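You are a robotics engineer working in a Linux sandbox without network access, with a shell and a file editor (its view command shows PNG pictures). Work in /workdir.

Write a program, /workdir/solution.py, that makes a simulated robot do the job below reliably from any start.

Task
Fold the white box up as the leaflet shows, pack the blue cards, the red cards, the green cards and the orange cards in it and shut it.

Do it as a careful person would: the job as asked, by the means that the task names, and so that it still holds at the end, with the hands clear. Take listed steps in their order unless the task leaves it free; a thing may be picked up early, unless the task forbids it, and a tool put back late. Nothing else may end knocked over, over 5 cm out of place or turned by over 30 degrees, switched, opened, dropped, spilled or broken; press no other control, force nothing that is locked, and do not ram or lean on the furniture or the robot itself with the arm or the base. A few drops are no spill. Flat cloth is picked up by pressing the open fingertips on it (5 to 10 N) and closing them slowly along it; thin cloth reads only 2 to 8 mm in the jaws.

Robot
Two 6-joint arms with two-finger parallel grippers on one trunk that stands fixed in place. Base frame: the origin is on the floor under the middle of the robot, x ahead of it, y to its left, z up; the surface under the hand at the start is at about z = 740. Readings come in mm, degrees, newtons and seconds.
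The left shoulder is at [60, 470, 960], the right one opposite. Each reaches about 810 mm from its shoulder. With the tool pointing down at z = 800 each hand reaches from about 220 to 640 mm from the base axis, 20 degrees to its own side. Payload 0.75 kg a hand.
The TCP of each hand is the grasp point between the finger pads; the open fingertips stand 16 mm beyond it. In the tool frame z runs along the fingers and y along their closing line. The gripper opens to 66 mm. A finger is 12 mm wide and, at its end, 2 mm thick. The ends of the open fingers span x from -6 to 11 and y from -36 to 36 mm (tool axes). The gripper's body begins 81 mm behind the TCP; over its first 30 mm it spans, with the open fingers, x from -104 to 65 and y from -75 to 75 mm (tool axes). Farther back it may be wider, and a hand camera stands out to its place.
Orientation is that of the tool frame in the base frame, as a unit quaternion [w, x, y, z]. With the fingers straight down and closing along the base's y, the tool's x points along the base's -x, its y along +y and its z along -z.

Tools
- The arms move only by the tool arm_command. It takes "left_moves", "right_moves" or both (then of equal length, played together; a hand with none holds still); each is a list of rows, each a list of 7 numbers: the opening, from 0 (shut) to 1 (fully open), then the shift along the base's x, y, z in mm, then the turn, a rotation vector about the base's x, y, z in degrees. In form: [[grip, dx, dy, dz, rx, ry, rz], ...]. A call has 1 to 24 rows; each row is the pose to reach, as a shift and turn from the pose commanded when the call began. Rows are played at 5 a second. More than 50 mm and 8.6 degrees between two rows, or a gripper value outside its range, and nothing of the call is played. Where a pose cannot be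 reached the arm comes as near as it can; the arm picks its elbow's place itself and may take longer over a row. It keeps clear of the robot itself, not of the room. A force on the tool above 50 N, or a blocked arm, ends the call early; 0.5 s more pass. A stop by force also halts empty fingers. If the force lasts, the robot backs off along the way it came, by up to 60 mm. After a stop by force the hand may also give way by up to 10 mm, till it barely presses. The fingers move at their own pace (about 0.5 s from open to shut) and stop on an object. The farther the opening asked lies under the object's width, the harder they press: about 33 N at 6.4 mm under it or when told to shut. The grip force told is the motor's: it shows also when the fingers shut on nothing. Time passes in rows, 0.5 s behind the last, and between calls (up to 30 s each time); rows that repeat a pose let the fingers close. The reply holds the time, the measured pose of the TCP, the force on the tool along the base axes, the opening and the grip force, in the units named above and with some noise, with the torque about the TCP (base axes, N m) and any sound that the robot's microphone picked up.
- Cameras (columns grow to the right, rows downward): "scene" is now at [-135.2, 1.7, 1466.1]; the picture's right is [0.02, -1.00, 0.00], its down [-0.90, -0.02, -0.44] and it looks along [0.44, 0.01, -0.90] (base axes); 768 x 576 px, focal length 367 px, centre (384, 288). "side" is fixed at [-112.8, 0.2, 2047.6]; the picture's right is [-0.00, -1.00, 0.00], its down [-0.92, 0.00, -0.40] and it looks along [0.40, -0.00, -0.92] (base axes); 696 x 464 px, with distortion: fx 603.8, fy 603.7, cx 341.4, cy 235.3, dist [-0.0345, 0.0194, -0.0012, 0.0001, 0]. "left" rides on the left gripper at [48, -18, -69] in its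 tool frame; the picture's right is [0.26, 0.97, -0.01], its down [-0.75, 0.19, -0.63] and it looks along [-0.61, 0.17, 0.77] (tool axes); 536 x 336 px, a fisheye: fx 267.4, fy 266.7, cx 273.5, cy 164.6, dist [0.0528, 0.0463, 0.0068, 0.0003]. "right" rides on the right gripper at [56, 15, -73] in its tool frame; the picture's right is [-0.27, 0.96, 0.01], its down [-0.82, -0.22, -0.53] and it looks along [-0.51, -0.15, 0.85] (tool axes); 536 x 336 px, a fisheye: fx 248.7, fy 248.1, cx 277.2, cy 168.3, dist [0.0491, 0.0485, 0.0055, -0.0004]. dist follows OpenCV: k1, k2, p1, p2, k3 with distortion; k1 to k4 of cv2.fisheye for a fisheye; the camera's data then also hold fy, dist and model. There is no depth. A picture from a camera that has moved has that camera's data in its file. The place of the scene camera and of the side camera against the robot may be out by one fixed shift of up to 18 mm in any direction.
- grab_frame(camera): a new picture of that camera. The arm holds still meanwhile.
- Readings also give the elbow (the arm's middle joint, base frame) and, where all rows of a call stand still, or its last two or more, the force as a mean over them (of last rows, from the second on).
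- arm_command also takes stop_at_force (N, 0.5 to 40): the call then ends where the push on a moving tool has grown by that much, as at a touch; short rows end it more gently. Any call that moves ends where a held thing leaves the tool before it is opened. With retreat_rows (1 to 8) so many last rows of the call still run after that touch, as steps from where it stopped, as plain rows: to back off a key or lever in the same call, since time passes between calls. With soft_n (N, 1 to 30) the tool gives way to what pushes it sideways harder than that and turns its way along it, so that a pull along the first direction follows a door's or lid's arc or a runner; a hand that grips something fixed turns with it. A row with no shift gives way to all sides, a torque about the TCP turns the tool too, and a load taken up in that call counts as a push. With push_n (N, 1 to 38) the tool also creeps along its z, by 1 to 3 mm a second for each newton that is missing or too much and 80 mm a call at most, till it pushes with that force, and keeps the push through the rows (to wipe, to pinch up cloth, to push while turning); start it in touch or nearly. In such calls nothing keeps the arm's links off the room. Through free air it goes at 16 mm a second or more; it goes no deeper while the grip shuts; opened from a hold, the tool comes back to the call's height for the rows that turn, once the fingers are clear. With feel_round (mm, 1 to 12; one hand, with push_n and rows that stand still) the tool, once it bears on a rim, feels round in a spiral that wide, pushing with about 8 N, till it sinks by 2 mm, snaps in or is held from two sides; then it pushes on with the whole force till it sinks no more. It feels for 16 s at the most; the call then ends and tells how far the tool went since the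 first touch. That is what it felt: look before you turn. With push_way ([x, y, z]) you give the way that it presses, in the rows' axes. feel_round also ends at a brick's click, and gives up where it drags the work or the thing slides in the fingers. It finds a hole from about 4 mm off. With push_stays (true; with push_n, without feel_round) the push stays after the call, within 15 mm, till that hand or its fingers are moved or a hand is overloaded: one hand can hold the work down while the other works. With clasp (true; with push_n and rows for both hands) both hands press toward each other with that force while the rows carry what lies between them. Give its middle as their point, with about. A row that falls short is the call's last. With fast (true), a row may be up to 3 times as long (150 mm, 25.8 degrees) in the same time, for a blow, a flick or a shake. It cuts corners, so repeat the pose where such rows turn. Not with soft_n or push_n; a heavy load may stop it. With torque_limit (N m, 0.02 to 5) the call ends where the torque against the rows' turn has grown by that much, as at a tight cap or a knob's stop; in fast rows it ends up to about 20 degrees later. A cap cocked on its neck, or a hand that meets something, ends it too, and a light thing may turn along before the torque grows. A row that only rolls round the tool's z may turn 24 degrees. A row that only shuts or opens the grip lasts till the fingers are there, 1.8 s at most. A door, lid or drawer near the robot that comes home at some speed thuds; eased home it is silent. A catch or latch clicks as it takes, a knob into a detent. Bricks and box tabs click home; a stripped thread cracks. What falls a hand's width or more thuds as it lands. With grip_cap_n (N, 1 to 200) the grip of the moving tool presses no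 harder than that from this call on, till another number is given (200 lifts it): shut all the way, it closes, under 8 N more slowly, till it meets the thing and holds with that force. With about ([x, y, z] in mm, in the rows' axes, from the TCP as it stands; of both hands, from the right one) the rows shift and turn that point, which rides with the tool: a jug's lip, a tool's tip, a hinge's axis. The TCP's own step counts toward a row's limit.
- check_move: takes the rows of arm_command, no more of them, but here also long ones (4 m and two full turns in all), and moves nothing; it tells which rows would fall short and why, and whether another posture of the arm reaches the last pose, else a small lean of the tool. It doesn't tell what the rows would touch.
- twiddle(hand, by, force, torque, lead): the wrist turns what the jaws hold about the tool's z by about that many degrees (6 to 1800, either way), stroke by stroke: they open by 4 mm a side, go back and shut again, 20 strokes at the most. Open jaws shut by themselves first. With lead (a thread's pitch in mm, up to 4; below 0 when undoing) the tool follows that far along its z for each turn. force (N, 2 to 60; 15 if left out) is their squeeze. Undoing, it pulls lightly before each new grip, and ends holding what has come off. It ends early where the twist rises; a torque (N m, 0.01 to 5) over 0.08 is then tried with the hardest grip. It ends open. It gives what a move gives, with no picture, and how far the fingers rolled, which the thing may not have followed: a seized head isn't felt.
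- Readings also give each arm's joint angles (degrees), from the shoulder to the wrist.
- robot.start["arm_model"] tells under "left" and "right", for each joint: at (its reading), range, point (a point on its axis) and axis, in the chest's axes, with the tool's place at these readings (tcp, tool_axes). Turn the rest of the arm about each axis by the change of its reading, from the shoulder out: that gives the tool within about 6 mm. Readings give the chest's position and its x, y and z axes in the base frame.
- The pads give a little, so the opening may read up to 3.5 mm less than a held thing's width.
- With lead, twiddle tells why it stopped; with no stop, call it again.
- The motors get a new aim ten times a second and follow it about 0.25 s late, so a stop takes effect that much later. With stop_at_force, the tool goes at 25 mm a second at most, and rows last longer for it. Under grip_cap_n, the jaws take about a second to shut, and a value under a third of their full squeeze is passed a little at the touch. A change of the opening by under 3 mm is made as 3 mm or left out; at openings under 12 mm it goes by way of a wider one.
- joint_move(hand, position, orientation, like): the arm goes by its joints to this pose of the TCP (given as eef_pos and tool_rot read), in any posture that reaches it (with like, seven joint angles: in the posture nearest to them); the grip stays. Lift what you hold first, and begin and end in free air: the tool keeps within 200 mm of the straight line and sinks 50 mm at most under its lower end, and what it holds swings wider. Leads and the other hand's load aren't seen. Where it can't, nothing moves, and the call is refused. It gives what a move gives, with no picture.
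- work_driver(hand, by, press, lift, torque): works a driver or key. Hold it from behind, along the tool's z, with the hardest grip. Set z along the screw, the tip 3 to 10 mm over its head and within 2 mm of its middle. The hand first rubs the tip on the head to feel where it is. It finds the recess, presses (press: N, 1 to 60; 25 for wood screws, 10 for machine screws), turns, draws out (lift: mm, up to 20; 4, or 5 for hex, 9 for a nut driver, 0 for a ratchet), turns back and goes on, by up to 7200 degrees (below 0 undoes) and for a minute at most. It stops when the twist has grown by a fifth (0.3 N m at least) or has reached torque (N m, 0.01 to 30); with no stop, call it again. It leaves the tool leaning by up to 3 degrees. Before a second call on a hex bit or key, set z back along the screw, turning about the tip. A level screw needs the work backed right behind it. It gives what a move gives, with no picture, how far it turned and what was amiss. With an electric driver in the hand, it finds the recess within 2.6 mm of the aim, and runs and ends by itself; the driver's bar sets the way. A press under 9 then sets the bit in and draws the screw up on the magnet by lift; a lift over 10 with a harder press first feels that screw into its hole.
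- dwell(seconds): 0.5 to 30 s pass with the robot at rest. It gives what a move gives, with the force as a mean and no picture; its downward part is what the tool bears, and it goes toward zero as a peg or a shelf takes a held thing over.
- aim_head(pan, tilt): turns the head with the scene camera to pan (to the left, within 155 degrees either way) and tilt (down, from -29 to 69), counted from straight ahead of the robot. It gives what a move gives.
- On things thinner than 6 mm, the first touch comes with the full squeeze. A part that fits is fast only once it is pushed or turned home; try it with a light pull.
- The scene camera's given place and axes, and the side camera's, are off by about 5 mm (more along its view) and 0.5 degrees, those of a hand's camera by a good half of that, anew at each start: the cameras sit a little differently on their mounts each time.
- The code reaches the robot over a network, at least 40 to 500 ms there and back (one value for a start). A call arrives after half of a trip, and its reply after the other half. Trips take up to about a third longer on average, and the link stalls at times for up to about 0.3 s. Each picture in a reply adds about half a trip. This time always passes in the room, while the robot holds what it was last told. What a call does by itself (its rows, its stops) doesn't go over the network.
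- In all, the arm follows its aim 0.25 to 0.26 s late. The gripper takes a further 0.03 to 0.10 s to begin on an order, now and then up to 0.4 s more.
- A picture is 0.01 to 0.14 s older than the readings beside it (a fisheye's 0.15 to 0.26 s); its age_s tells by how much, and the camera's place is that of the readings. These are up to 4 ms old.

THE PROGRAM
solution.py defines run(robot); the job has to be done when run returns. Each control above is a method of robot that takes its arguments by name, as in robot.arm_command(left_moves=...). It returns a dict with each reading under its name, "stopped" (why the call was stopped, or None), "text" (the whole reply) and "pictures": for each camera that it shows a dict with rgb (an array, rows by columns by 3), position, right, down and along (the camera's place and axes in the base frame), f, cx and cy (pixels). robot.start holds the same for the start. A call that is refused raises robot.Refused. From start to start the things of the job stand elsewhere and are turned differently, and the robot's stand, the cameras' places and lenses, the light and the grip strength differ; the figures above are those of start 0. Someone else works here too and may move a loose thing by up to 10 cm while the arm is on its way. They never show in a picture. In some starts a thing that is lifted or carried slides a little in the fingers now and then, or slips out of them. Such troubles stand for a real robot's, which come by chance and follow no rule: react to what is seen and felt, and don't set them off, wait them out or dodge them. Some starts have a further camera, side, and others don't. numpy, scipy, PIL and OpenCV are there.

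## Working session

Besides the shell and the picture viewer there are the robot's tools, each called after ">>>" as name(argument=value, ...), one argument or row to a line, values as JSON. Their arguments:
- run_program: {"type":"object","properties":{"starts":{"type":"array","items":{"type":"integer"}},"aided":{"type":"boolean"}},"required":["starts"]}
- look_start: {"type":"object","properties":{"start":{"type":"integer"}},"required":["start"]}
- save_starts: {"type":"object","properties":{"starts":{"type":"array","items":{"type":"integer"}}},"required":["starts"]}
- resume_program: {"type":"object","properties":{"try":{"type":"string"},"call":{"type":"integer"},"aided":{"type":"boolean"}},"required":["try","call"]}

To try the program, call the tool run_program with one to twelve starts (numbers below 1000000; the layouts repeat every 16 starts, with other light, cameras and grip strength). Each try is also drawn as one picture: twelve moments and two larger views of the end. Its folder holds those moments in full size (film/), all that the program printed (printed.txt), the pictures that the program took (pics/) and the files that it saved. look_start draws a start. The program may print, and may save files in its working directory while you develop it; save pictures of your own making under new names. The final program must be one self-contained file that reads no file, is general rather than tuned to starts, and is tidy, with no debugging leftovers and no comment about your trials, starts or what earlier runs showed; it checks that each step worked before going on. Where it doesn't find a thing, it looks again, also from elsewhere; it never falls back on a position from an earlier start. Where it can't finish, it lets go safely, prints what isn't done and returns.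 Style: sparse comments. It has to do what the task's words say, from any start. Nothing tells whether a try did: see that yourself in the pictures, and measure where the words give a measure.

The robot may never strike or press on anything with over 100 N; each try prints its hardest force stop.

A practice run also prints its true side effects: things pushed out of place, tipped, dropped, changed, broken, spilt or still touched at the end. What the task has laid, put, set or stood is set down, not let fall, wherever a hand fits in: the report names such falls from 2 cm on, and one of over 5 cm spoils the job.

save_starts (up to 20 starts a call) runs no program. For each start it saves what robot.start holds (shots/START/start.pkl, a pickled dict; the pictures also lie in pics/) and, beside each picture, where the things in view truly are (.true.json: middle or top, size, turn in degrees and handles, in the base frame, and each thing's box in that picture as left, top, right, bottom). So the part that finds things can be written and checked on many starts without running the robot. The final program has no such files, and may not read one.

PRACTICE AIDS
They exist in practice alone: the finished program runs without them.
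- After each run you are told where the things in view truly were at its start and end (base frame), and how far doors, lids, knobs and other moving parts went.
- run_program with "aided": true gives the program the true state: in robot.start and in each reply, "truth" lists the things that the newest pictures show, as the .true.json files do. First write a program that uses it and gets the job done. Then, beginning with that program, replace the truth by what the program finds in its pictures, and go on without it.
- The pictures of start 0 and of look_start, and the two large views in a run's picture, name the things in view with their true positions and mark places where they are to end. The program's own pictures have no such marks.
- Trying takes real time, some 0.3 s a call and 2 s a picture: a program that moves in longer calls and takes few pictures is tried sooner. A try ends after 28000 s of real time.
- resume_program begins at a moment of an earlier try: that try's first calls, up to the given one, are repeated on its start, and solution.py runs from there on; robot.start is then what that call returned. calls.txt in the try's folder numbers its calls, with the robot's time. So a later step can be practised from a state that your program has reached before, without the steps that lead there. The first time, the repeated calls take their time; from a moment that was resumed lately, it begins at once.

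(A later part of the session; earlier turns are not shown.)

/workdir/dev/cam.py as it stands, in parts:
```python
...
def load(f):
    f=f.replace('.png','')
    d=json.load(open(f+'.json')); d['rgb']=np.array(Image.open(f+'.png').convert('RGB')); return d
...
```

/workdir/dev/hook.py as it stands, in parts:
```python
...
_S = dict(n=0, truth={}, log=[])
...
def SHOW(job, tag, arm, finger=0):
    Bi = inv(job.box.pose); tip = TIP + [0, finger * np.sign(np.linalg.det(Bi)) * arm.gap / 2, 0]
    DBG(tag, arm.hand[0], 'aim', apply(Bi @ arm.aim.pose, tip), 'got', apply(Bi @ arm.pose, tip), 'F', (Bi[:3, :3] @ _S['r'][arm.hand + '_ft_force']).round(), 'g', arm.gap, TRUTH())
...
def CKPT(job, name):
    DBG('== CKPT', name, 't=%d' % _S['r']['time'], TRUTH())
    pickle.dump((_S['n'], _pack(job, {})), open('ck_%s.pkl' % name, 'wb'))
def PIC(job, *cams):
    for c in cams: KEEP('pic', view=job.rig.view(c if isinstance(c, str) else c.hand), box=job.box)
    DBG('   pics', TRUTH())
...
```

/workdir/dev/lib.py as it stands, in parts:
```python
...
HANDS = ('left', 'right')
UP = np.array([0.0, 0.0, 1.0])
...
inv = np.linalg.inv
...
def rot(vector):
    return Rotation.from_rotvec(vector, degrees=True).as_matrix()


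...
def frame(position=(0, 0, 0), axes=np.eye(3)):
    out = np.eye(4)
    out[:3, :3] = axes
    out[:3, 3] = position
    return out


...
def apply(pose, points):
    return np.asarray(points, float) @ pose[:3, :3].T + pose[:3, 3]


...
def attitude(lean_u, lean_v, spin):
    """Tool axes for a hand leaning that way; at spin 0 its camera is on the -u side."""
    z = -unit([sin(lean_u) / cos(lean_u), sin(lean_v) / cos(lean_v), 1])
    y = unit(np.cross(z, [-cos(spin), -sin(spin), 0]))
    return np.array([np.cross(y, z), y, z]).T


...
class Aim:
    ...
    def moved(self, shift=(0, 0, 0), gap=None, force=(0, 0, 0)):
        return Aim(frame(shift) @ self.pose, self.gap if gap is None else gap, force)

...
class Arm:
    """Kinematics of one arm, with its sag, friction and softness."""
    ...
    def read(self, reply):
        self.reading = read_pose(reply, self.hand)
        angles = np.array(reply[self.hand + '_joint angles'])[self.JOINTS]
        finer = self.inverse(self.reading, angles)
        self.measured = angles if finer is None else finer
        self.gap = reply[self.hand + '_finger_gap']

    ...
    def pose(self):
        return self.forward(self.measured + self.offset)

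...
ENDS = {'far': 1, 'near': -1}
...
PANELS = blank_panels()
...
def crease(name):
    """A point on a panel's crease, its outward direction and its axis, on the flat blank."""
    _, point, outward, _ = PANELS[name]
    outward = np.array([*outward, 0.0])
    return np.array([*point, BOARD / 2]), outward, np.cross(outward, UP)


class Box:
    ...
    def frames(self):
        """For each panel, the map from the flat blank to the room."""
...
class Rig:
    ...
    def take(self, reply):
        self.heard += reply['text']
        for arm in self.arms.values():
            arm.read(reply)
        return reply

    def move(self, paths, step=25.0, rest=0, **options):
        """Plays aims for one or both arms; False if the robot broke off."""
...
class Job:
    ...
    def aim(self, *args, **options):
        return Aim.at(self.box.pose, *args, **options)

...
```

```bash
cd /workdir && cut -c1-150 runs/007_start0/log.txt | tail -32; cut -c1-120 runs/008_start0/log.txt | head -40; cat runs/009_start0/calls.txt | tail -8
```

```text
42 arc8 r aim [155.6 -30.    8.5] got [152.8 -33.6   4.6] F [10.  2. -5.] g 50.4 | T [394, -118, 742] y-14 t0 Rside=3
43 arc15 r aim [154.6 -30.   14.4] got [152.4 -34.    9.2] F [13.  5. -6.] g 50.4 | T [394, -118, 742] y-14 t0 Rside=9
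44 arc28 r aim [150.2 -30.   25. ] got [127.6 -23.4  15.1] F [ 7.  6. -3.] g 49.2 | T [393, -119, 742] y-14 t0 
46 in r aim [155.9 -30.    1.7] got [151.9 -33.    1.9] F [15. -0.  2.] g 50.4 | T [393, -119, 742] y-14 t0 
47 arc3 r aim [156.1 -30.    4.2] got [151.6 -33.    1.9] F [14.  2. -5.] g 50.7 | T [393, -119, 742] y-14 t0 
48 arc8 r aim [155.8 -30.    8.5] got [151.1 -33.2   5.8] F [15.  3. -5.] g 50.7 | T [393, -118, 742] y-14 t0 Rside=5
49 arc15 r aim [154.8 -30.   14.4] got [150.4 -33.6   8.6] F [15.  4. -5.] g 50.7 | T [392, -119, 742] y-14 t0 Rside=8
50 arc28 r aim [150.2 -30.   25. ] got [115.6 -18.8  10.2] F [ 5.  5. -4.] g 49.2 | T [391, -119, 742] y-15 t0 
52 in r aim [155.9 -30.    0.4] got [149.6 -31.7   0.2] F [14.  3.  4.] g 50.4 | T [391, -119, 742] y-15 t0 
53 arc3 r aim [156.1 -30.    3. ] got [149.3 -31.8   1.3] F [15.  5. -4.] g 50.7 | T [391, -119, 742] y-15 t0 
54 arc8 r aim [155.6 -30.    7.3] got [149.3 -31.9   3.2] F [16.  5. -4.] g 50.4 | T [391, -119, 742] y-15 t0 Rside=3
55 arc15 r aim [154.9 -30.   13.1] got [148.2 -32.7   7.4] F [14.  2. -5.] g 51.0 | T [391, -119, 742] y-15 t0 Rside=8
56 arc28 r aim [150.2 -30.   23.8] got [115.8 -19.3  10.5] F [ 7.  7. -4.] g 49.2 | T [390, -119, 742] y-15 t0 
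58 in r aim [156.  -30.    1.6] got [148.9 -33.4   2.8] F [19.  2.  2.] g 50.7 | T [390, -119, 742] y-15 t0 
59 arc3 r aim [156.  -30.    4.2] got [148.7 -33.2   4.5] F [ 7. -6. -1.] g 50.7 | T [390, -119, 742] y-15 t0 Rside=2
60 arc8 r aim [155.9 -30.    8.4] got [148.4 -33.4   5. ] F [21.  4. -3.] g 51.0 | T [390, -119, 742] y-15 t0 Rside=3
61 arc15 r aim [154.9 -30.   14.3] got [147.6 -34.9   8.3] F [20.  4. -4.] g 51.0 | T [389, -119, 742] y-16 t0 Rside=7
62 arc28 r aim [150.3 -30.   25.2] got [106.3 -13.7   8.6] F [ 7.  6. -3.] g 49.2 | T [388, -120, 742] y-16 t0 
63 arc40 r aim [144.8 -30.   33.9] got [103.1 -16.8  13.9] F [ 8.  6. -4.] g 49.2 | T [388, -120, 742] y-16 t0 
64 arc55 r aim [135.6 -30.   42.9] got [101.7 -21.8  20.3] F [ 8.  7. -4.] g 49.2 | T [388, -120, 742] y-16 t0 
65    pics | T [388, -120, 742] y-16 t0 
66 off r aim [162.6 -30.    4.9] got [162.7 -29.5   6.9] F [-8. -5.  2.] g 49.2 | T [388, -120, 742] y-16 t0 
67 arc75 r aim [120.3 -30.   37.6] got [115.4 -27.8  37.3] F [ 8.  5. -3.] g 49.2 | T [388, -120, 742] y-16 t0 
68 back r aim [151.9 -30.   15.1] got [150.8 -29.2  18. ] F [-7. -5.  1.] g 49.2 | T [388, -120, 742] y-16 t0 
69 arc105 r aim [ 98.3 -30.   38.6] got [ 91.4 -26.9  36.6] F [ 8.  5. -3.] g 49.2 | T [388, -120, 742] y-16 t0 
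70    pics | T [388, -120, 742] y-16 t0 
71 back r aim [151.9 -30.   15.1] got [151.7 -29.6  16.3] F [-7. -4.  2.] g 49.2 | T [388, -120, 742] y-16 t0 
72 arc135 r aim [ 81.7 -30.   29.9] got [ 77.1 -29.2  28.1] F [ 8.  5. -3.] g 49.2 | T [388, -120, 742] y-16 t0 
73    pics | T [388, -120, 742] y-16 t0 
74 back r aim [151.9 -30.   15.1] got [151.7 -29.9  17.3] F [-8. -5.  1.] g 49.2 | T [388, -120, 742] y-16 t0 
75 dwell l aim [-20.   45.    4.8] got [-26.1  43.9   4.7] F [-2.  1. 33.] g 0.0 | T [388, -120, 742] y-16 t0 
77    pics | T [388, -120, 742] y-16 t0 
36    pics | T [396, -119, 742] y-13 t0 
40 in r aim [156.  -30.    1.6] got [154.8 -34.1   1.8] F [16.  2.  1.] g 50.7 | T [396, -120, 742] y-13 t0 
41 6 2.3 slip 0.1 [-0.8 -1.   2.1] [13.  1. -4.] 0
42 8 2.8 slip 0.2 [-1.  -1.2  2.6] [16.  2. -4.] 0
43 10 4.8 slip -0.1 [-1.2 -1.4  4. ] [14.  2. -5.] 0
44 12 5.9 slip -0.2 [-1.5 -1.6  4.9] [13.  2. -5.] 0
45 14 6.7 slip -0.2 [-2.  -1.7  5.5] [15.  2. -5.] 0
46 16 8.4 slip -0.2 [-2.2 -2.1  7. ] [16.  4. -5.] 0
47 18 9.7 slip -0.1 [-2.5 -2.1  8.1] [15.  4. -7.] 0
48 20 10.2 slip 0.3 [-3.3 -3.5  9. ] [12.  2. -4.] 0
49 22 11.5 slip 0.0 [-3.8 -4.2  9.8] [15.  3. -7.] 0
50 24 12.5 slip 0.2 [-4.1 -4.2 10.8] [15.  3. -6.] 0
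51 26 14.0 slip 0.3 [-4.7 -4.5 12.2] [15.  4. -6.] 0
52 28 0.1 slip 11.7 [-33.   13.6  11.7] [ 4.  5. -3.] 0
54 in r aim [155.9 -30.    1.7] got [151.6 -32.5   1.7] F [11.  0.  2.] g 50.4 | T [393, -121, 742] y-15 t0 
55 6 4.6 slip -0.3 [-0.3  0.   3.6] [13.  2. -5.] 0
56 8 6.3 slip -0.2 [-0.6 -0.1  5.2] [14.  5. -6.] 0
57 10 7.9 slip 0.0 [-0.9 -0.4  6.8] [14.  2. -5.] 0
58 12 8.9 slip -0.1 [-1.  -0.4  7.5] [14.  4. -6.] 0
59 14 10.6 slip -0.2 [-1.3 -0.6  8.8] [14.  5. -6.] 0
60 16 13.0 slip 0.0 [-1.8 -0.9 11.1] [14.  4. -7.] 0
61 18 14.3 slip -0.3 [-2.4 -1.3 11.9] [12.  0. -7.] 0
62 20 15.4 slip -0.3 [-2.8 -1.5 12.8] [15.  3. -6.] 0
63 22 1.0 slip 13.9 [-24.1  11.7  14.7] [ 6.  5. -3.] 0
65 in r aim [156.3 -30.    1.5] got [151.7 -32.9   2. ] F [ 3. -1.  1.] g 51.3 | T [391, -121, 742] y-15 t0 
66 6 4.6 slip -1.0 [-1.2  0.3  2.9] [11.  3. -5.] 0
67 8 5.0 slip -0.9 [-1.1  0.3  3.4] [ 6. -0. -5.] 0
68 10 7.5 slip -0.6 [-1.5  0.6  5.8] [ 9.  3. -5.] 0
69 12 9.2 slip -0.6 [-1.6  0.6  7.3] [ 9.  2. -6.] 0
70 14 10.5 slip -1.0 [-1.6  0.6  7.9] [10.  4. -8.] 0
71 16 12.1 slip -0.8 [-1.9  0.5  9.6] [12.  3. -6.] 0
72 18 14.4 slip -0.5 [-2.5  0.5 11.7] [12.  5. -6.] 0
73 20 1.7 slip 13.6 [-12.5   8.   15.1] [ 4.  4. -4.] 0
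59 91.8 s grab_frame
60 94.8 s arm_command
61 99.2 s arm_command
62 99.3 s grab_frame
63 103.1 s arm_command
64 133.7 s dwell
65 133.9 s grab_frame
66 134.1 s grab_frame
```

```bash
cd /workdir
cat >> dev/hook.py <<'E'
_TN = {'far side': 'right side', 'near side': 'left side', 'front': 'front wall', 'top': 'wall top', 'inner': 'inner wall', 'back': 'back wall', 'lid': 'lid', 'flap': 'lid flap', 'far wing': 'right lid wing', 'near wing': 'left lid wing',
       'far front ear': 'right front ear', 'near front ear': 'left front ear', 'far back ear': 'right back ear', 'near back ear': 'left back ear'}
def TANG(job):
    sw = (lambda n: n) if np.linalg.det(job.box.pose) > 0 else (lambda n: n.replace('right', '#').replace('left', 'right').replace('#', 'left'))
    return {k: _S['truth']['white box ' + sw(v)] for k, v in _TN.items() if 'white box ' + sw(v) in _S['truth']}
def TPOSE(job):
    t = TANG(job); fr = Box(np.diag([1, np.sign(np.linalg.det(job.box.pose)), 1, 1.]), {**job.box.angles, **{k: v['now'] for k, v in t.items()}}).frames()
    ks = [k for k in t if PANELS[k][0] == 'floor' or PANELS[k][0] in t and PANELS[PANELS[k][0]][0] == 'floor' and 'ear' not in k]
    a = np.array([apply(fr[k], crease(k)[0])[:2] for k in ks] + [[0, 0]]); b = np.array([t[k]['pivot'][:2] for k in ks] + [_S['truth']['white box']['centre'][:2]])
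    c = lambda p: (p - p.mean(0)) @ [1, 1j]; yaw = np.degrees(np.angle((c(b) * c(a).conj()).sum())); R = rot(UP * yaw)
    return frame([*(b.mean(0) - R[:2, :2] @ a.mean(0)), 0], R)
def CHEAT(job, cam='scene'):
    PIC(job, cam); now = TPOSE(job)
    if not hasattr(job, '_t0'): job._t0 = inv(now) @ job.box.pose
    job.box = Box(now @ job._t0, {**job.box.angles, **{k: v['now'] for k, v in TANG(job).items()}})
E
cat > dev/e4.py <<'E'
def spot(job, name, angle, r, along=0, off=-1.5, **angles):
    fr = Box(np.eye(4), {**job.box.angles, **angles, name: angle}).frames()[name]
    p, o, a = crease(name)
    return apply(fr, p + r * o + along * abs(a) + off * UP), fr[:3, :3] @ o, fr[:3, 2]
def hold(job, arm, point, stance, force=(0, 0, -32)):
    return job.aim((*point, 3), stance, 0, force=force)
def lift(job, name, W, H, hp, hs, ws, along, reach, top=40, N=22, gap=30):
    rig = job.rig
    p, o, _ = spot(job, name, 0, reach, along)
    f = int(np.sign(attitude(*ws)[:, 1] @ o))
    at = lambda q, F=(0, 0, 0): job.aim(q, ws, gap, f, F)
    rig.move({W: [at(p + 6 * o + 70 * UP), at(p + 6 * o + 10 * UP)]})
    rig.move({W: [at(p + 5 * o, -6 * UP), at(p, -6 * UP - 6 * o)]}, step=4)
    rig.move({W: [at(p, -6 * UP - N * o)], H: [hold(job, H, hp, hs, (N - 7) * o - 32 * UP)]}); SHOW(job, 'in', W, f)
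    path = []
    for a in range(5, top + 1, 5):
        q, r, t = spot(job, name, a, reach, along); path.append(at(q, -N * r + 0.4 * min(a, 20) * t * 49 / max(49, reach)))
    rig.move({W: path}, step=4); SHOW(job, 'lifted', W, f)
    rig.move({W: [at(q, -8 * r + 5 * t)], H: [hold(job, H, hp, hs)]})
    rig.move({W: [at(spot(job, name, top - 10, reach, along)[0]), at(spot(job, name, top - 15, reach + 13, along)[0]), at(p + 7 * o + 3 * UP)]}, step=8); SHOW(job, 'off', W, f)
    return at
def main(job, resumed):
    rig = job.rig
    L, F = job.lid_arm, job.front_arm
    CHEAT(job)
    hs, ws = (-12, 22, 90), (8, -20, -90); hp = (-20, 45)
    rig.move({L: [job.aim((*hp, 100), hs, 0), job.aim((*hp, 12), hs, 0)]})
    rig.move({L: [hold(job, L, hp, hs, (0, 0, 0)), hold(job, L, hp, hs)]}, step=5)
    n = 'far side'
    at = lift(job, n, F, L, hp, hs, ws, -30, 49.2, 45)
    def arc(a, T=5):
        q, r, t = spot(job, n, a, 49.2 if a < 80 else 36, -30)
        return at(q - 10 * UP * (a < 80), T * t - T * r * (a < 80))
    rig.move({F: [arc(a) for a in range(15, 121, 15)]}, step=6); SHOW(job, 'arc', F, 1)
    rig.move({F: [arc(a, 0) for a in range(120, 44, -15)]}, step=8); SHOW(job, 'back', F, 1)
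    rig.move({F: [arc(a) for a in range(45, 121, 15)]}, step=6); SHOW(job, 'arc', F, 1)
    rig.take(rig.robot.dwell(seconds=20)); SHOW(job, 'dwell', F, 1)
    rig.move({F: [arc(a, 0) for a in range(120, 44, -15)]}, step=8); SHOW(job, 'back', F, 1)
    for top, T in ((150, 5), (165, 5), (180, 8), (180, 25)):
        rig.move({F: [arc(a) for a in range(45, top + 1, 15)] + [arc(top, T)]}, step=6); SHOW(job, 'arc%d' % top, F, 1)
        PIC(job, F)
        rig.move({F: [arc(a, 0) for a in range(top, 44, -15)]}, step=8); SHOW(job, 'back', F, 1)
    CHEAT(job); CKPT(job, 'far')
E
./build e4 006:cal
```

```text
resume runs/006_start0 call 35
```

>>> resume_program(
  try="006_start0",
  call=35,
  aided=true,
)

```text
start 0: the program ran to its end; ended at 154 s after 28 calls; force stops 0; side effects: cardbox is still touched; cardbox right side is still touched; picture: runs/010_start0/film.png
truly, at the start (base frame, mm): white box middle [396.0, -119.0, 742.0], turned -13.0 degrees; blue cards middle [296.0, -354.0, 750.0], turned 15.0 degrees; white box inside top [396.0, -117.0, 743.0], turned -13.0 degrees; red cards middle [373.0, 264.0, 750.0], turned -36.0 degrees; green cards middle [515.0, -391.0, 750.0], turned -160.0 degrees; orange cards middle [445.0, 348.0, 750.0], turned 169.0 degrees; white box right front ear middle [498.0, -254.0, 742.0], turned to -0.0 degrees (shut 90.0, open 0.0); white box wall top middle [365.0, -250.0, 742.0], turned to -0.0 degrees (shut 90.0, open 0.0); white box inner wall middle [358.0, -276.0, 742.0], turned to -0.0 degrees (shut 90.0, open 0.0); white box front wall middle [371.0, -222.0, 742.0], turned to -0.0 degrees (shut 90.0, open 0.0); white box left lid wing middle [327.0, 114.0, 742.0], turned to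 0.0 degrees (shut 90.0, open 0.0); white box left back ear middle [293.0, 14.0, 742.0], turned to 0.0 degrees (shut 90.0, open 0.0); white box right side middle [523.0, -149.0, 742.0], turned to 0.0 degrees (shut 90.0, open 0.0); white box lid middle [444.0, 83.0, 742.0], turned to 0.0 degrees (shut 90.0, open 0.0); white box back wall middle [420.0, -16.0, 742.0], turned to -0.0 degrees (shut 90.0, open 0.0); white box lid flap middle [466.0, 177.0, 742.0], turned to 0.0 degrees (shut 90.0, open 0.0)
truly, at the end (base frame, mm): white box middle [392.0, -120.0, 742.0], turned -15.0 degrees; blue cards middle [296.0, -354.0, 750.0], turned 15.0 degrees; white box inside top [393.0, -118.0, 743.0], turned -15.0 degrees; red cards middle [373.0, 265.0, 750.0], turned -36.0 degrees; green cards middle [515.0, -391.0, 750.0], turned -160.0 degrees; orange cards middle [445.0, 348.0, 750.0], turned 169.0 degrees; white box right side middle [499.0, -148.0, 766.0], turned to 81.0 degrees (shut 90.0, open 0.0); white box back wall middle [420.0, -17.0, 742.0], turned to 0.0 degrees (shut 90.0, open 0.0); white box right front ear middle [487.0, -252.0, 764.0], turned to -32.0 degrees (shut 90.0, open 0.0); white box left back ear middle [293.0, 16.0, 742.0], turned to 0.0 degrees (shut 90.0, open 0.0); white box left side middle [266.0, -86.0, 742.0], turned to 0.0 degrees (shut 90.0, open 0.0); white box right back ear middle [539.0, -54.0, 764.0], turned to -32.9 degrees (shut 90.0, open 0.0); white box lid middle [446.0, 81.0, 742.0], turned to -0.0 degrees (shut 90.0, open 0.0); white box front wall middle [365.0, -222.0, 742.0], turned to 0.0 degrees (shut 90.0, open 0.0); white box wall top middle [358.0, -249.0, 742.0], turned to -0.0 degrees (shut 90.0, open 0.0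); white box left lid wing middle [330.0, 115.0, 742.0], turned to 0.0 degrees (shut 90.0, open 0.0)
truly, parts that move: white box right front ear turns from 90 (shut) to 0 (open) degrees: -0 at the start, -37.8 to -0 on the way, -32 at the end; white box wall top turns from 90 (shut) to 0 (open) degrees: -0 at the start, -0 to -0 on the way, -0 at the end; white box inner wall turns from 90 (shut) to 0 (open) degrees: -0 at the start, -0 to -0 on the way, -0 at the end; white box front wall turns from 90 (shut) to 0 (open) degrees: -0 at the start, -0 to -0 on the way, 0 at the end; white box left lid wing turns from 90 (shut) to 0 (open) degrees: 0 at the start, 0 to 0 on the way, 0 at the end; white box left back ear turns from 90 (shut) to 0 (open) degrees: 0 at the start, 0 to 0 on the way, 0 at the end; white box right side turns from 90 (shut) to 0 (open) degrees: 0 at the start, 0 to 149.8 on the way, 81 at the end; white box lid turns from 90 (shut) to 0 (open) degrees: 0 at the start, 0 to 0 on the way, -0 at the end
```

```bash
cd /workdir && ./lg
```

```text
runs/010_start0 22:15
36    pics | T [396, -119, 742] y-13 t0 
41 in r aim [157.  -30.    1.5] got [154.4 -33.8   2. ] F [24.  2.  3.] g 32.7 | T [396, -119, 742] y-14 t0 
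42 lifted r aim [143.4 -30.   36.8] got [139.  -37.6  35.2] F [19. -1.  6.] g 32.1 | T [393, -120, 742] y-15 t0 Rside=43
44 off r aim [162.7 -30.    4.7] got [163.9 -29.    8.2] F [-7. -4.  3.] g 30.0 | T [393, -120, 742] y-15 t0 Rside=14
45 arc r aim [ 90.1 -30.   35.1] got [ 86.9 -27.4  37.3] F [ 9.  6. -1.] g 30.6 | T [393, -120, 742] y-15 t0 Rside=117
46 back r aim [142.4 -30.   26.9] got [142.4 -29.9  28.2] F [-6. -5.  2.] g 30.0 | T [393, -120, 742] y-15 t0 Rside=58
47 arc r aim [ 90.1 -30.   35.1] got [ 88.7 -30.6  34.8] F [ 9.  5. -3.] g 30.6 | T [393, -120, 742] y-15 t0 Rside=116
48 dwell r aim [ 90.1 -30.   35.1] got [ 88.3 -30.9  34.8] F [ 9.  4. -3.] g 30.6 | T [392, -120, 742] y-15 t0 Rside=116
49 back r aim [142.4 -30.   26.9] got [142.1 -30.2  29.2] F [-7. -4.  1.] g 30.0 | T [392, -120, 742] y-15 t0 Rside=68
50 arc150 r aim [ 76.1 -30.   22.5] got [ 77.8 -29.5  27.7] F [4. 1. 8.] g 30.0 | T [392, -120, 742] y-15 t0 Rbe=-4 Rfe=-4 Rside=137
51    pics | T [392, -120, 742] y-15 t0 Rbe=-4 Rfe=-4 Rside=137
52 back r aim [142.4 -30.   26.9] got [141.8 -28.7  28.6] F [-6. -5.  2.] g 30.0 | T [392, -120, 742] y-15 t0 Rside=69
53 arc165 r aim [ 72.1 -30.   13.9] got [ 80.1 -28.   23.4] F [ 4.  1. 14.] g 30.0 | T [392, -120, 742] y-15 t0 Rbe=-10 Rfe=-10 Rside=140
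54    pics | T [392, -120, 742] y-15 t0 Rbe=-11 Rfe=-11 Rside=140
55 back r aim [142.4 -30.   26.9] got [141.5 -28.6  29.2] F [-7. -4.  2.] g 30.0 | T [392, -120, 742] y-15 t0 Rside=70
56 arc180 r aim [ 70.5 -30.    4.7] got [ 81.9 -26.5  20.3] F [-0. -3. 20.] g 30.0 | T [392, -120, 742] y-15 t0 Rbe=-16 Rfe=-17 Rside=143
57    pics | T [392, -120, 742] y-15 t0 Rbe=-17 Rfe=-17 Rside=143
58 back r aim [142.4 -30.   26.9] got [140.5 -29.   29.5] F [-7. -4.  2.] g 30.0 | T [392, -120, 742] y-15 t0 Rbe=-6 Rfe=-6 Rside=72
60 arc180 r aim [ 70.4 -30.    4.7] got [ 80.2 -27.2  17.5] F [ 3.  1. 31.] g 29.7 | T [392, -120, 742] y-15 t0 Rbe=-35 Rfe=-35 Rside=149
61    pics | T [392, -120, 742] y-15 t0 Rbe=-38 Rfe=-38 Rside=150
62 back r aim [142.8 -30.   26.8] got [136.9 -26.4  31.3] F [-11.  -6.   6.] g 30.9 | T [392, -120, 742] y-15 t0 Rbe=-33 Rfe=-32 Rside=81
63    pics | T [392, -120, 742] y-15 t0 Rbe=-33 Rfe=-32 Rside=81
63 == CKPT far t=153 | T [392, -120, 742] y-15 t0 Rbe=-33 Rfe=-32 Rside=81
```

```bash
cd /workdir && python3 - <<'E'
s=open('dev/e4.py').read()
open('dev/prim.py','w').write(s[:s.index('def main')])
b=open('build').read().replace("+open(f'dev/{sys.argv[1]}.py').read()","+open('dev/prim.py').read()+open(f'dev/{sys.argv[1]}.py').read()")
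open('build','w').write(b)
E
cat > dev/e4.py <<'E'
def main(job, resumed):
    rig = job.rig
    L, F = job.lid_arm, job.front_arm
    CHEAT(job)
    hs, ws = (-12, 22, 90), (8, -20, -90); hp = (-20, 45)
    rig.move({L: [job.aim((*hp, 100), hs, 0), job.aim((*hp, 12), hs, 0)]})
    rig.move({L: [hold(job, L, hp, hs, (0, 0, 0)), hold(job, L, hp, hs)]}, step=5)
    n = 'far side'
    at = lift(job, n, F, L, hp, hs, ws, -30, 49.2, 45)
    def arc(a, T=5):
        q, r, t = spot(job, n, a, 49.2 if a < 80 else 36, -30)
        return at(q - 10 * UP * (a < 80), T * t - T * r * (a < 80))
    rig.move({F: [arc(a) for a in range(15, 46, 15)]}, step=6)
    for secs in (0, 5, 10, 15, 30, 60, 120):
        rig.move({F: [arc(a) for a in range(45, 136, 15)]}, step=10)
        while secs > 0: rig.take(rig.robot.dwell(seconds=min(secs, 30))); secs -= 30
        SHOW(job, 'dwell', F, 1)
        rig.move({F: [arc(a, 0) for a in range(135, 44, -15)]}, step=12); SHOW(job, 'back t=%d' % _S['r']['time'], F, 1)
    rig.take(rig.robot.dwell(seconds=30)); SHOW(job, 'rest', F, 1)
    rig.move({F: [F.aim.moved(70 * UP)]})
    CHEAT(job); CKPT(job, 'far')
    n = 'near side'; ws = (-12, -20, -90)
    at = lift(job, n, F, L, hp, hs, ws, -30, 49.2, 45)
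    rig.move({F: [arc(a) for a in range(15, 136, 15)]}, step=6)
    for k in range(2): rig.take(rig.robot.dwell(seconds=30))
    SHOW(job, 'dwell', F, -1)
    rig.move({F: [arc(a, 0) for a in range(135, 44, -15)]}, step=12); SHOW(job, 'back', F, -1)
    rig.move({F: [F.aim.moved(70 * UP)]})
    CHEAT(job); CKPT(job, 'sides')
E
./build e4 006:cal
```

```text
resume runs/006_start0 call 35
```

>>> resume_program(
  try="006_start0",
  call=35,
  aided=true,
)

```text
start 0: the program ran to its end; ended at 482 s after 49 calls; force stops 0; side effects: cardbox is still touched; picture: runs/011_start0/film.png
truly, at the start (base frame, mm): white box middle [396.0, -119.0, 742.0], turned -13.0 degrees; blue cards middle [296.0, -354.0, 750.0], turned 15.0 degrees; white box inside top [396.0, -117.0, 743.0], turned -13.0 degrees; red cards middle [373.0, 264.0, 750.0], turned -36.0 degrees; green cards middle [515.0, -391.0, 750.0], turned -160.0 degrees; orange cards middle [445.0, 348.0, 750.0], turned 169.0 degrees; white box right front ear middle [498.0, -254.0, 742.0], turned to -0.0 degrees (shut 90.0, open 0.0); white box wall top middle [365.0, -250.0, 742.0], turned to -0.0 degrees (shut 90.0, open 0.0); white box inner wall middle [358.0, -276.0, 742.0], turned to -0.0 degrees (shut 90.0, open 0.0); white box front wall middle [371.0, -222.0, 742.0], turned to -0.0 degrees (shut 90.0, open 0.0); white box left lid wing middle [327.0, 114.0, 742.0], turned to 0.0 degrees (shut 90.0, open 0.0); white box left back ear middle [293.0, 14.0, 742.0], turned to 0.0 degrees (shut 90.0, open 0.0); white box right side middle [523.0, -149.0, 742.0], turned to 0.0 degrees (shut 90.0, open 0.0); white box lid middle [444.0, 83.0, 742.0], turned to 0.0 degrees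 (shut 90.0, open 0.0); white box back wall middle [420.0, -16.0, 742.0], turned to -0.0 degrees (shut 90.0, open 0.0); white box lid flap middle [466.0, 177.0, 742.0], turned to 0.0 degrees (shut 90.0, open 0.0)
truly, at the end (base frame, mm): white box middle [386.0, -117.0, 742.0], turned -16.0 degrees; blue cards middle [296.0, -354.0, 750.0], turned 15.0 degrees; white box inside top [387.0, -115.0, 743.0], turned -16.0 degrees; red cards middle [373.0, 266.0, 750.0], turned -36.0 degrees; green cards middle [515.0, -391.0, 750.0], turned -160.0 degrees; orange cards middle [445.0, 348.0, 750.0], turned 169.0 degrees; white box back wall middle [415.0, -15.0, 742.0], turned to 0.0 degrees (shut 90.0, open 0.0); white box left back ear middle [289.0, 20.0, 742.0], turned to 0.1 degrees (shut 90.0, open 0.0); white box left side middle [260.0, -81.0, 742.0], turned to 0.1 degrees (shut 90.0, open 0.0); white box right back ear middle [527.0, -47.0, 764.0], turned to 0.0 degrees (shut 90.0, open 0.0); white box right side middle [498.0, -149.0, 764.0], turned to 66.3 degrees (shut 90.0, open 0.0); white box lid middle [443.0, 82.0, 742.0], turned to -0.0 degrees (shut 90.0, open 0.0); white box front wall middle [357.0, -219.0, 742.0], turned to 0.1 degrees (shut 90.0, open 0.0); white box left lid wing middle [327.0, 118.0, 742.0], turned to -0.0 degrees (shut 90.0, open 0.0); white box wall top middle [350.0, -246.0, 742.0], turned to -0.0 degrees (shut 90.0, open 0.0); white box left front ear middle [231.0, -185.0, 742.0], turned to 0.0 degrees (shut 90.0, open 0.0)
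truly, parts that move: white box right front ear turns from 90 (shut) to 0 (open) degrees: -0 at the start, -0 to -0 on the way, 0 at the end; white box wall top turns from 90 (shut) to 0 (open) degrees: -0 at the start, -0 to -0 on the way, -0 at the end; white box inner wall turns from 90 (shut) to 0 (open) degrees: -0 at the start, -0 to -0 on the way, -0 at the end; white box front wall turns from 90 (shut) to 0 (open) degrees: -0 at the start, -0 to 0.1 on the way, 0.1 at the end; white box left lid wing turns from 90 (shut) to 0 (open) degrees: 0 at the start, 0 to 0 on the way, -0 at the end; white box left back ear turns from 90 (shut) to 0 (open) degrees: 0 at the start, 0 to 0.1 on the way, 0.1 at the end; white box right side turns from 90 (shut) to 0 (open) degrees: 0 at the start, 0 to 131.8 on the way, 66.3 at the end; white box lid turns from 90 (shut) to 0 (open) degrees: 0 at the start, -0.1 to 0 on the way, -0 at the end
```

```bash
cd /workdir && ./lg
```

```text
runs/011_start0 22:25
36    pics | T [396, -119, 742] y-13 t0 
41 in r aim [157.  -30.    1.5] got [153.6 -33.3   2. ] F [23.  2.  3.] g 32.7 | T [395, -118, 742] y-14 t0 
42 lifted r aim [142.4 -30.   36.9] got [ 77.8 -11.6  14. ] F [ 4.  4. -2.] g 30.0 | T [393, -119, 742] y-15 t0 Rside=9
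44 off r aim [162.7 -30.    4.7] got [163.7 -29.6   6.6] F [-7. -5.  2.] g 30.0 | T [393, -119, 742] y-15 t0 Rside=9
46 dwell r aim [ 82.3 -30.   29.7] got [ 80.4 -29.6  33.3] F [7. 2. 1.] g 30.3 | T [392, -119, 742] y-15 t0 Rside=127
47 back t=87 r aim [142.4 -30.   26.9] got [141.9 -29.9  29.2] F [-6. -4.  1.] g 30.0 | T [392, -119, 742] y-15 t0 Rside=64
49 dwell r aim [ 82.3 -30.   29.7] got [ 81.5 -30.4  31.2] F [ 8.  6. -1.] g 30.3 | T [392, -119, 742] y-15 t0 Rside=127
50 back t=98 r aim [142.4 -30.   26.9] got [141.8 -29.7  28.8] F [-7. -4.  1.] g 30.0 | T [392, -119, 742] y-15 t0 Rside=68
52 dwell r aim [ 82.3 -30.   29.7] got [ 80.6 -29.2  30.1] F [ 8.  5. -2.] g 30.3 | T [392, -119, 742] y-15 t0 Rside=130
53 back t=114 r aim [142.4 -30.   26.9] got [141.8 -29.1  29.7] F [-7. -5.  2.] g 30.0 | T [392, -119, 742] y-15 t0 Rside=68
55 dwell r aim [ 82.3 -30.   29.7] got [ 79.8 -29.1  30.2] F [ 8.  4. -1.] g 30.3 | T [391, -119, 742] y-15 t0 Rside=130
56 back t=135 r aim [142.4 -30.   26.9] got [140.5 -28.5  30.1] F [-7. -4.  2.] g 30.0 | T [391, -119, 742] y-15 t0 Rside=70
58 dwell r aim [ 82.3 -30.   29.7] got [ 79.6 -28.4  29.9] F [ 8.  5. -1.] g 30.3 | T [391, -119, 742] y-16 t0 Rside=130
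59 back t=171 r aim [142.4 -30.   26.9] got [141.1 -28.9  29.5] F [-7. -5.  3.] g 30.0 | T [391, -119, 742] y-16 t0 Rside=68
62 dwell r aim [ 82.3 -30.   29.7] got [ 78.3 -28.7  30.1] F [ 8.  4. -0.] g 30.3 | T [391, -119, 742] y-16 t0 Rside=132
63 back t=237 r aim [142.4 -30.   26.9] got [140.7 -28.1  29.6] F [-6. -5.  3.] g 30.0 | T [391, -119, 742] y-16 t0 Rside=69
68 dwell r aim [ 82.3 -30.   29.7] got [ 78.7 -28.8  30. ] F [ 6.  4. -1.] g 30.3 | T [391, -119, 742] y-16 t0 Rside=131
69 back t=365 r aim [142.4 -30.   26.9] got [141.7 -29.   29.6] F [-6. -4.  2.] g 30.0 | T [391, -119, 742] y-16 t0 Rside=66
70 rest r aim [142.4 -30.   26.9] got [141.7 -29.1  29.3] F [-6. -4.  2.] g 30.0 | T [391, -119, 742] y-16 t0 Rside=66
72    pics | T [391, -119, 742] y-16 t0 Rside=66
72 == CKPT far t=397 | T [391, -119, 742] y-16 t0 Rside=66
73   !! None ['right hand out of reach, approached as far as the arm can: row 12 (row 12: joint 6 at its end (1 is at the shoulder); short by 24.0 mm and 2.0 degrees)']
75 in r aim [-155.7  -30.     1.6] got [-91.5 -45.6  69.9] F [-1. -5.  2.] g 30.0 | T [387, -117, 742] y-16 t0 Rside=66
76 lifted r aim [-142.4  -30.    36.9] got [-81.7 -41.5 103.7] F [-1. -0. -4.] g 30.0 | T [387, -117, 742] y-16 t0 Rside=66
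78 off r aim [-162.7  -30.     4.6] got [-139.6  -27.5   78.3] F [3. 1. 4.] g 30.0 | T [386, -117, 742] y-16 t0 Rside=66
81 dwell r aim [-82.1 -30.   29.7] got [-52.7 -29.3  99.9] F [-3. -3.  2.] g 30.0 | T [386, -117, 742] y-16 t0 Rside=66
82 back r aim [-142.4  -30.    26.9] got [-119.   -27.3  100. ] F [1. 1. 3.] g 30.0 | T [386, -117, 742] y-16 t0 Rside=66
84    pics | T [386, -117, 742] y-16 t0 Rside=66
84 == CKPT sides t=481 | T [386, -117, 742] y-16 t0 Rside=66
```

```bash
cd /workdir
cat > dev/t1.py <<'E'
from lib import *
st=pickle.load(open('../shots/0/start.pkl','rb'))
for h in HANDS:
    a=Arm(st,h); print(a.limits.T); print(a.points, a.axes, a.home)
E
cd dev && python3 t1.py
```

```text
[[-175. -104.    2. -175. -105. -175.]
 [ 175.   70.  178.  175.  126.  175.]]
[[  59.9  469.9  912.1]
 [  59.9  469.9  960.1]
 [ 174.6  309.4 1193.8]
 [ 290.9  146.7 1197.7]
 [ 349.    65.3 1199.6]
 [ 347.3   67.5 1094.9]] [[ 0.   0.  -1. ]
 [ 0.8  0.6  0. ]
 [ 0.8  0.6  0. ]
 [-0.6  0.8 -0. ]
 [ 0.8  0.6 -0. ]
 [ 0.  -0.   1. ]] [54.5 28.9 60.   0.1 92.6 54.1]
[[-175. -104.    2. -175. -105. -175.]
 [ 175.   70.  178.  175.  126.  175.]]
[[  59.9 -470.1  912. ]
 [  59.9 -470.1  960.1]
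 [ 189.1 -405.1 1229.6]
 [ 364.7 -316.9 1192.3]
 [ 452.5 -272.7 1173.7]
 [ 450.4 -273.9 1068.9]] [[ 0.   0.   1. ]
 [-0.4  0.9  0. ]
 [-0.4  0.9  0. ]
 [ 0.9  0.4 -0.2]
 [-0.4  0.9 -0. ]
 [-0.  -0.  -1. ]] [26.7 17.  83.7 -0.1 80.6 26.5]
```

```bash
cd /workdir && cat > dev/prim.py <<'E'
def spot(job, name, angle, r, along=0, off=-1.5, others={}):
    fr = Box(np.eye(4), {**job.box.angles, **others, name: angle}).frames()[name]
    p, o, a = crease(name)
    return apply(fr, p + r * o + along * abs(a) + off * UP), fr[:3, :3] @ o, fr[:3, 2]
def hold(job, arm, point, stance, force=25):
    up = job.aim((*point, 85), stance, 0)
    job.rig.move({arm: [arm.aim.moved(max(0, up.pose[2, 3] - arm.aim.pose[2, 3]) * UP), up, job.aim((*point, 14), stance, 0)]})
    job.rig.move({arm: [job.aim((*point, 3), stance, 0), job.aim((*point, 3), stance, 0, force=-force * UP)]}, step=6)
def lean(job, arm, force): return arm.aim.moved(force=job.box.pose[:3, :3] @ force)
def over(job, W, aim, h=85):
    z = job.box.pose[2, 3] + h + 16
    return [W.aim.moved(max(0, z - W.aim.pose[2, 3]) * UP), aim.moved(max(0, z - aim.pose[2, 3]) * UP), aim]
def lift(job, name, W, H, ws, along, reach, top=30, N=14, down=20, gap=30):
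    rig = job.rig
    p, o, _ = spot(job, name, 0, reach, along)
    f = int(np.sign(attitude(*ws)[:, 1] @ o))
    at = lambda q, F=(0, 0, 0): job.aim(q, ws, gap, f, F)
    rig.move({W: over(job, W, at(p + 6 * o + 10 * UP))})
    path = [at(p + 5 * o, -4 * UP), at(p, -4 * UP - 4 * o), at(p, -down * UP - 4 * o), at(p, -down * UP - N * o)]
    rig.move({W: path, H: [lean(job, H, (N - 7) * o - 30 * UP)]}, step=4); SHOW(job, 'in', W, f)
    path = []
    for a in range(0, top + 1, 5):
        q, r, t = spot(job, name, a, reach, along); path.append(at(q, -N * r * min(1, 1.5 - a / 40) + 0.2 * min(a, 15) * t))
    rig.move({W: path}, step=5); SHOW(job, 'lifted', W, f)
    rig.move({W: [at(q, -3 * r), at(spot(job, name, top - 12, reach + 2, along)[0]), at(spot(job, name, top - 15, reach + 12, along)[0]), at(p + 6 * o, -3 * UP)], H: [lean(job, H, -30 * UP)]}, step=8); SHOW(job, 'off', W, f)
    return at, f
def fold(job, name, W, H, ws, along, reach, top, **kw):
    at, f = lift(job, name, W, H, ws, along, reach, **kw)
    p, o, _ = spot(job, name, 0, reach, along)
    def arc(a, T=3):
        q, r, t = spot(job, name, a, reach if a < 80 else reach - 13, along)
        return at(q - 10 * UP * (a < 80), T * t - 2 * T * r * (a < 50))
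    job.rig.move({W: [at(p, -3 * UP - 7 * o)] + [arc(a) for a in np.linspace(15, top, 9)]}, step=6); SHOW(job, 'folded', W, f)
    job.rig.move({W: [arc(a, 0) for a in np.linspace(top, top / 2 - 15, 6)]}, step=10); SHOW(job, 'back', W, f)
def ear(job, end, which, W, ws, d=33):
    name, side = f'{end} {which} ear', f'{end} side'; s = ENDS[end]
    f = -s * int(np.sign(attitude(*ws)[0, 1]))
    def at(a, off, gap, sa=None, dd=d):
        q = spot(job, name, a, dd, -s * 2, off, {side: sa or job.box.angles[side]})[0]
        return job.aim(q, ws, gap, f)
    job.rig.move({W: over(job, W, at(0, -28, 5))}); SHOW(job, 'ear0', W, f); PIC(job, W)
    job.rig.move({W: [at(0, -12, 5), at(30, -12, 15, 75), at(60, -10, 40, 75), at(90, -9, 60, 75)]}, step=8); SHOW(job, 'ear90', W, f); PIC(job, W)
    job.rig.move({W: [at(115, -8, 58, 75), at(140, -5, 40, 80)]}, step=8); SHOW(job, 'ear140', W, f)
    job.rig.move({W: [at(160, -2, 20, 85), at(175, -1.5, 5, 88)]}, step=5, rest=3); SHOW(job, 'pinch', W, f); PIC(job, W)
    job.rig.move({W: [at(160, -2, 22, 85), at(140, -5, 45, 80), at(115, -8, 58, 72), at(90, -9, 60, 68), at(70, -10, 60, 66)]}, step=8); SHOW(job, 'earback', W, f)
E
cat > dev/e4.py <<'E'
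def main(job, resumed):
    rig = job.rig
    L, F = job.lid_arm, job.front_arm
    CHEAT(job)
    hold(job, L, (-10, 50), (-12, 25, 90))
    fold(job, 'far side', F, L, (8, -20, 90), -30, 49.2, 135)
    CHEAT(job)
    fold(job, 'near side', F, L, (-12, -20, 90), -30, 49.2, 135)
    rig.move({F: [F.aim.moved(70 * UP)]})
    CHEAT(job); CKPT(job, 'sides')
    ear(job, 'near', 'front', F, (-12, -15, 90))
    ear(job, 'far', 'front', F, (8, -15, 90))
    rig.move({F: [F.aim.moved(70 * UP)]})
    CHEAT(job); CKPT(job, 'fears')
E
./build e4 006:cal
```

```text
resume runs/006_start0 call 35
```

>>> resume_program(
  try="006_start0",
  call=35,
  aided=true,
)

```text
start 0: the program ran to its end; ended at 132 s after 37 calls; force stops 0; side effects: cardbox is still touched; picture: runs/012_start0/film.png
truly, at the start (base frame, mm): white box middle [396.0, -119.0, 742.0], turned -13.0 degrees; blue cards middle [296.0, -354.0, 750.0], turned 15.0 degrees; white box inside top [396.0, -117.0, 743.0], turned -13.0 degrees; red cards middle [373.0, 264.0, 750.0], turned -36.0 degrees; green cards middle [515.0, -391.0, 750.0], turned -160.0 degrees; orange cards middle [445.0, 348.0, 750.0], turned 169.0 degrees; white box right front ear middle [498.0, -254.0, 742.0], turned to -0.0 degrees (shut 90.0, open 0.0); white box wall top middle [365.0, -250.0, 742.0], turned to -0.0 degrees (shut 90.0, open 0.0); white box inner wall middle [358.0, -276.0, 742.0], turned to -0.0 degrees (shut 90.0, open 0.0); white box front wall middle [371.0, -222.0, 742.0], turned to -0.0 degrees (shut 90.0, open 0.0); white box left lid wing middle [327.0, 114.0, 742.0], turned to 0.0 degrees (shut 90.0, open 0.0); white box left back ear middle [293.0, 14.0, 742.0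], turned to 0.0 degrees (shut 90.0, open 0.0); white box right side middle [523.0, -149.0, 742.0], turned to 0.0 degrees (shut 90.0, open 0.0); white box lid middle [444.0, 83.0, 742.0], turned to 0.0 degrees (shut 90.0, open 0.0); white box back wall middle [420.0, -16.0, 742.0], turned to -0.0 degrees (shut 90.0, open 0.0); white box lid flap middle [466.0, 177.0, 742.0], turned to 0.0 degrees (shut 90.0, open 0.0)
truly, at the end (base frame, mm): white box middle [393.0, -120.0, 742.0], turned -15.0 degrees; blue cards middle [296.0, -354.0, 750.0], turned 15.0 degrees; white box inside top [393.0, -118.0, 743.0], turned -15.0 degrees; red cards middle [373.0, 264.0, 750.0], turned -36.0 degrees; green cards middle [515.0, -391.0, 750.0], turned -160.0 degrees; orange cards middle [445.0, 348.0, 750.0], turned 169.0 degrees; white box back wall middle [420.0, -17.0, 742.0], turned to 0.0 degrees (shut 90.0, open 0.0); white box left back ear middle [293.0, 15.0, 742.0], turned to 0.0 degrees (shut 90.0, open 0.0); white box left side middle [266.0, -87.0, 742.0], turned to 0.0 degrees (shut 90.0, open 0.0); white box lid middle [445.0, 81.0, 742.0], turned to -0.0 degrees (shut 90.0, open 0.0); white box right back ear middle [546.0, -51.0, 742.0], turned to 0.0 degrees (shut 90.0, open 0.0); white box right side middle [520.0, -153.0, 742.0], turned to 0.0 degrees (shut 90.0, open 0.0); white box front wall middle [366.0, -223.0, 742.0], turned to 0.0 degrees (shut 90.0, open 0.0); white box left lid wing middle [329.0, 114.0, 742.0], turned to 0.0 degrees (shut 90.0, open 0.0); white box wall top middle [359.0, -250.0, 742.0], turned to -0.0 degrees (shut 90.0, open 0.0); white box right lid wing middle [563.0, 53.0, 742.0], turned to 0.0 degrees (shut 90.0, open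 0.0)
truly, parts that move: white box right front ear turns from 90 (shut) to 0 (open) degrees: -0 at the start, -0 to -0 on the way, 0 at the end; white box wall top turns from 90 (shut) to 0 (open) degrees: -0 at the start, -0 to -0 on the way, -0 at the end; white box inner wall turns from 90 (shut) to 0 (open) degrees: -0 at the start, -0 to -0 on the way, -0 at the end; white box front wall turns from 90 (shut) to 0 (open) degrees: -0 at the start, -0 to -0 on the way, 0 at the end; white box left lid wing turns from 90 (shut) to 0 (open) degrees: 0 at the start, 0 to 0 on the way, 0 at the end; white box left back ear turns from 90 (shut) to 0 (open) degrees: 0 at the start, 0 to 0 on the way, 0 at the end; white box right side turns from 90 (shut) to 0 (open) degrees: 0 at the start, 0 to 0 on the way, 0 at the end; white box lid turns from 90 (shut) to 0 (open) degrees: 0 at the start, 0 to 0 on the way, -0 at the end
```

```bash
cd /workdir && ./lg | grep -v pics; ./m . 4 400 50-99
```

```text
runs/012_start0 22:30
41 in r aim [156.1 -30.    1.6] got [155.3 -32.7   2.1] F [19.  6. 11.] g 30.9 | T [396, -119, 742] y-13 t0 
42 lifted r aim [149.4 -30.   26.5] got [115.4 -15.4  16.3] F [ 7.  5. -3.] g 29.1 | T [394, -120, 742] y-14 t0 
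43 off r aim [161.  -30.    1.8] got [161.3 -31.6   2. ] F [ 1. -1.  9.] g 28.5 | T [394, -120, 742] y-14 t0 
44 folded r aim [ 81.5 -30.   29.9] got [ 75.5 -29.9  27.2] F [ 6.  4. -3.] g 29.1 | T [393, -120, 742] y-15 t0 
45 back r aim [137.2 -30.   31.4] got [136.9 -30.2  33.8] F [-6. -5.  1.] g 29.1 | T [393, -120, 742] y-15 t0 
47   !! None ["right hand out of reach, approached as far as the arm can: row 18 (row 18: the arm would meet the robot's body; short by 19.0 mm and 0.0 degrees)"]
48   !! None ["right hand out of reach, approached as far as the arm can: row 1 (row 1: the arm would meet the robot's body; short by 3.0 mm and 0.0 degrees)"]
48 in r aim [-155.3  -30.     1.7] got [-162.2  -32.4   28.5] F [1. 1. 2.] g 29.1 | T [393, -120, 742] y-15 t0 
49 lifted r aim [-149.4  -30.    26.5] got [-163.5  -13.7   69. ] F [-2.  0. -4.] g 29.1 | T [393, -120, 742] y-15 t0 
50   !! None ["right hand out of reach, approached as far as the arm can: row 5 (row 5: the arm would meet the robot's body; short by 5.0 mm and 0.0 degrees)"]
50 off r aim [-161.3  -30.     1.7] got [-187.5   -7.7   62.1] F [0. 1. 2.] g 29.1 | T [393, -120, 742] y-15 t0 
51 folded r aim [-81.5 -30.   29.9] got [-108.7   -9.5   89.6] F [-2. -3.  2.] g 29.1 | T [393, -120, 742] y-15 t0 
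52 back r aim [-137.2  -30.    31.4] got [-169.1   -7.4   91. ] F [ 1. -0.  3.] g 29.1 | T [393, -120, 742] y-15 t0 
54 == CKPT sides t=104 | T [393, -120, 742] y-15 t0 
55   !! None ["right hand out of reach, approached as far as the arm can: row 9 (row 9: the arm would meet the robot's body; short by 5.0 mm and 0.0 degrees)"]
55 ear0 r aim [-130.4 -111.3  -25.3] got [-158.7  -88.4   64.2] F [0. 1. 2.] g 4.2 | T [393, -120, 742] y-15 t0 
57 ear90 r aim [-81.  -87.3  33.9] got [-111.5  -66.8  118.7] F [-1. -4. -0.] g 59.4 | T [393, -120, 742] y-15 t0 
59 ear140 r aim [-86.1 -56.2  30.2] got [-118.2  -35.3  116.4] F [-2. -5.  0.] g 39.6 | T [393, -120, 742] y-15 t0 
60 pinch r aim [-102.8  -45.6   26.4] got [-134.3  -26.   111.8] F [-1. -6.  0.] g 5.4 | T [393, -120, 742] y-15 t0 
62 earback r aim [-90.4 -99.   35.5] got [-121.6  -76.8  124.3] F [ 2.  4. -1.] g 60.9 | T [393, -120, 742] y-15 t0 
63 ear0 r aim [ 130.4 -111.3  -25.3] got [103.7 -90.5  64.2] F [-1. -0.  2.] g 4.2 | T [393, -120, 742] y-15 t0 
65 ear90 r aim [ 80.6 -87.3  34. ] got [ 50.  -69.6 121.6] F [-5. -5. -1.] g 60.3 | T [393, -120, 742] y-15 t0 
67 ear140 r aim [ 85.7 -56.2  30.3] got [ 54.8 -38.3 118.7] F [-4. -5. -0.] g 40.5 | T [393, -120, 742] y-15 t0 
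68 pinch r aim [102.9 -45.6  26.4] got [ 72.9 -26.8 114.1] F [-4. -5.  0.] g 5.1 | T [393, -120, 742] y-15 t0 
70 earback r aim [ 91.6 -99.   35.4] got [ 62.7 -78.3 124.6] F [ 4.  4. -2.] g 58.5 | T [393, -120, 742] y-15 t0 
72 == CKPT fears t=132 | T [393, -120, 742] y-15 t0 
```

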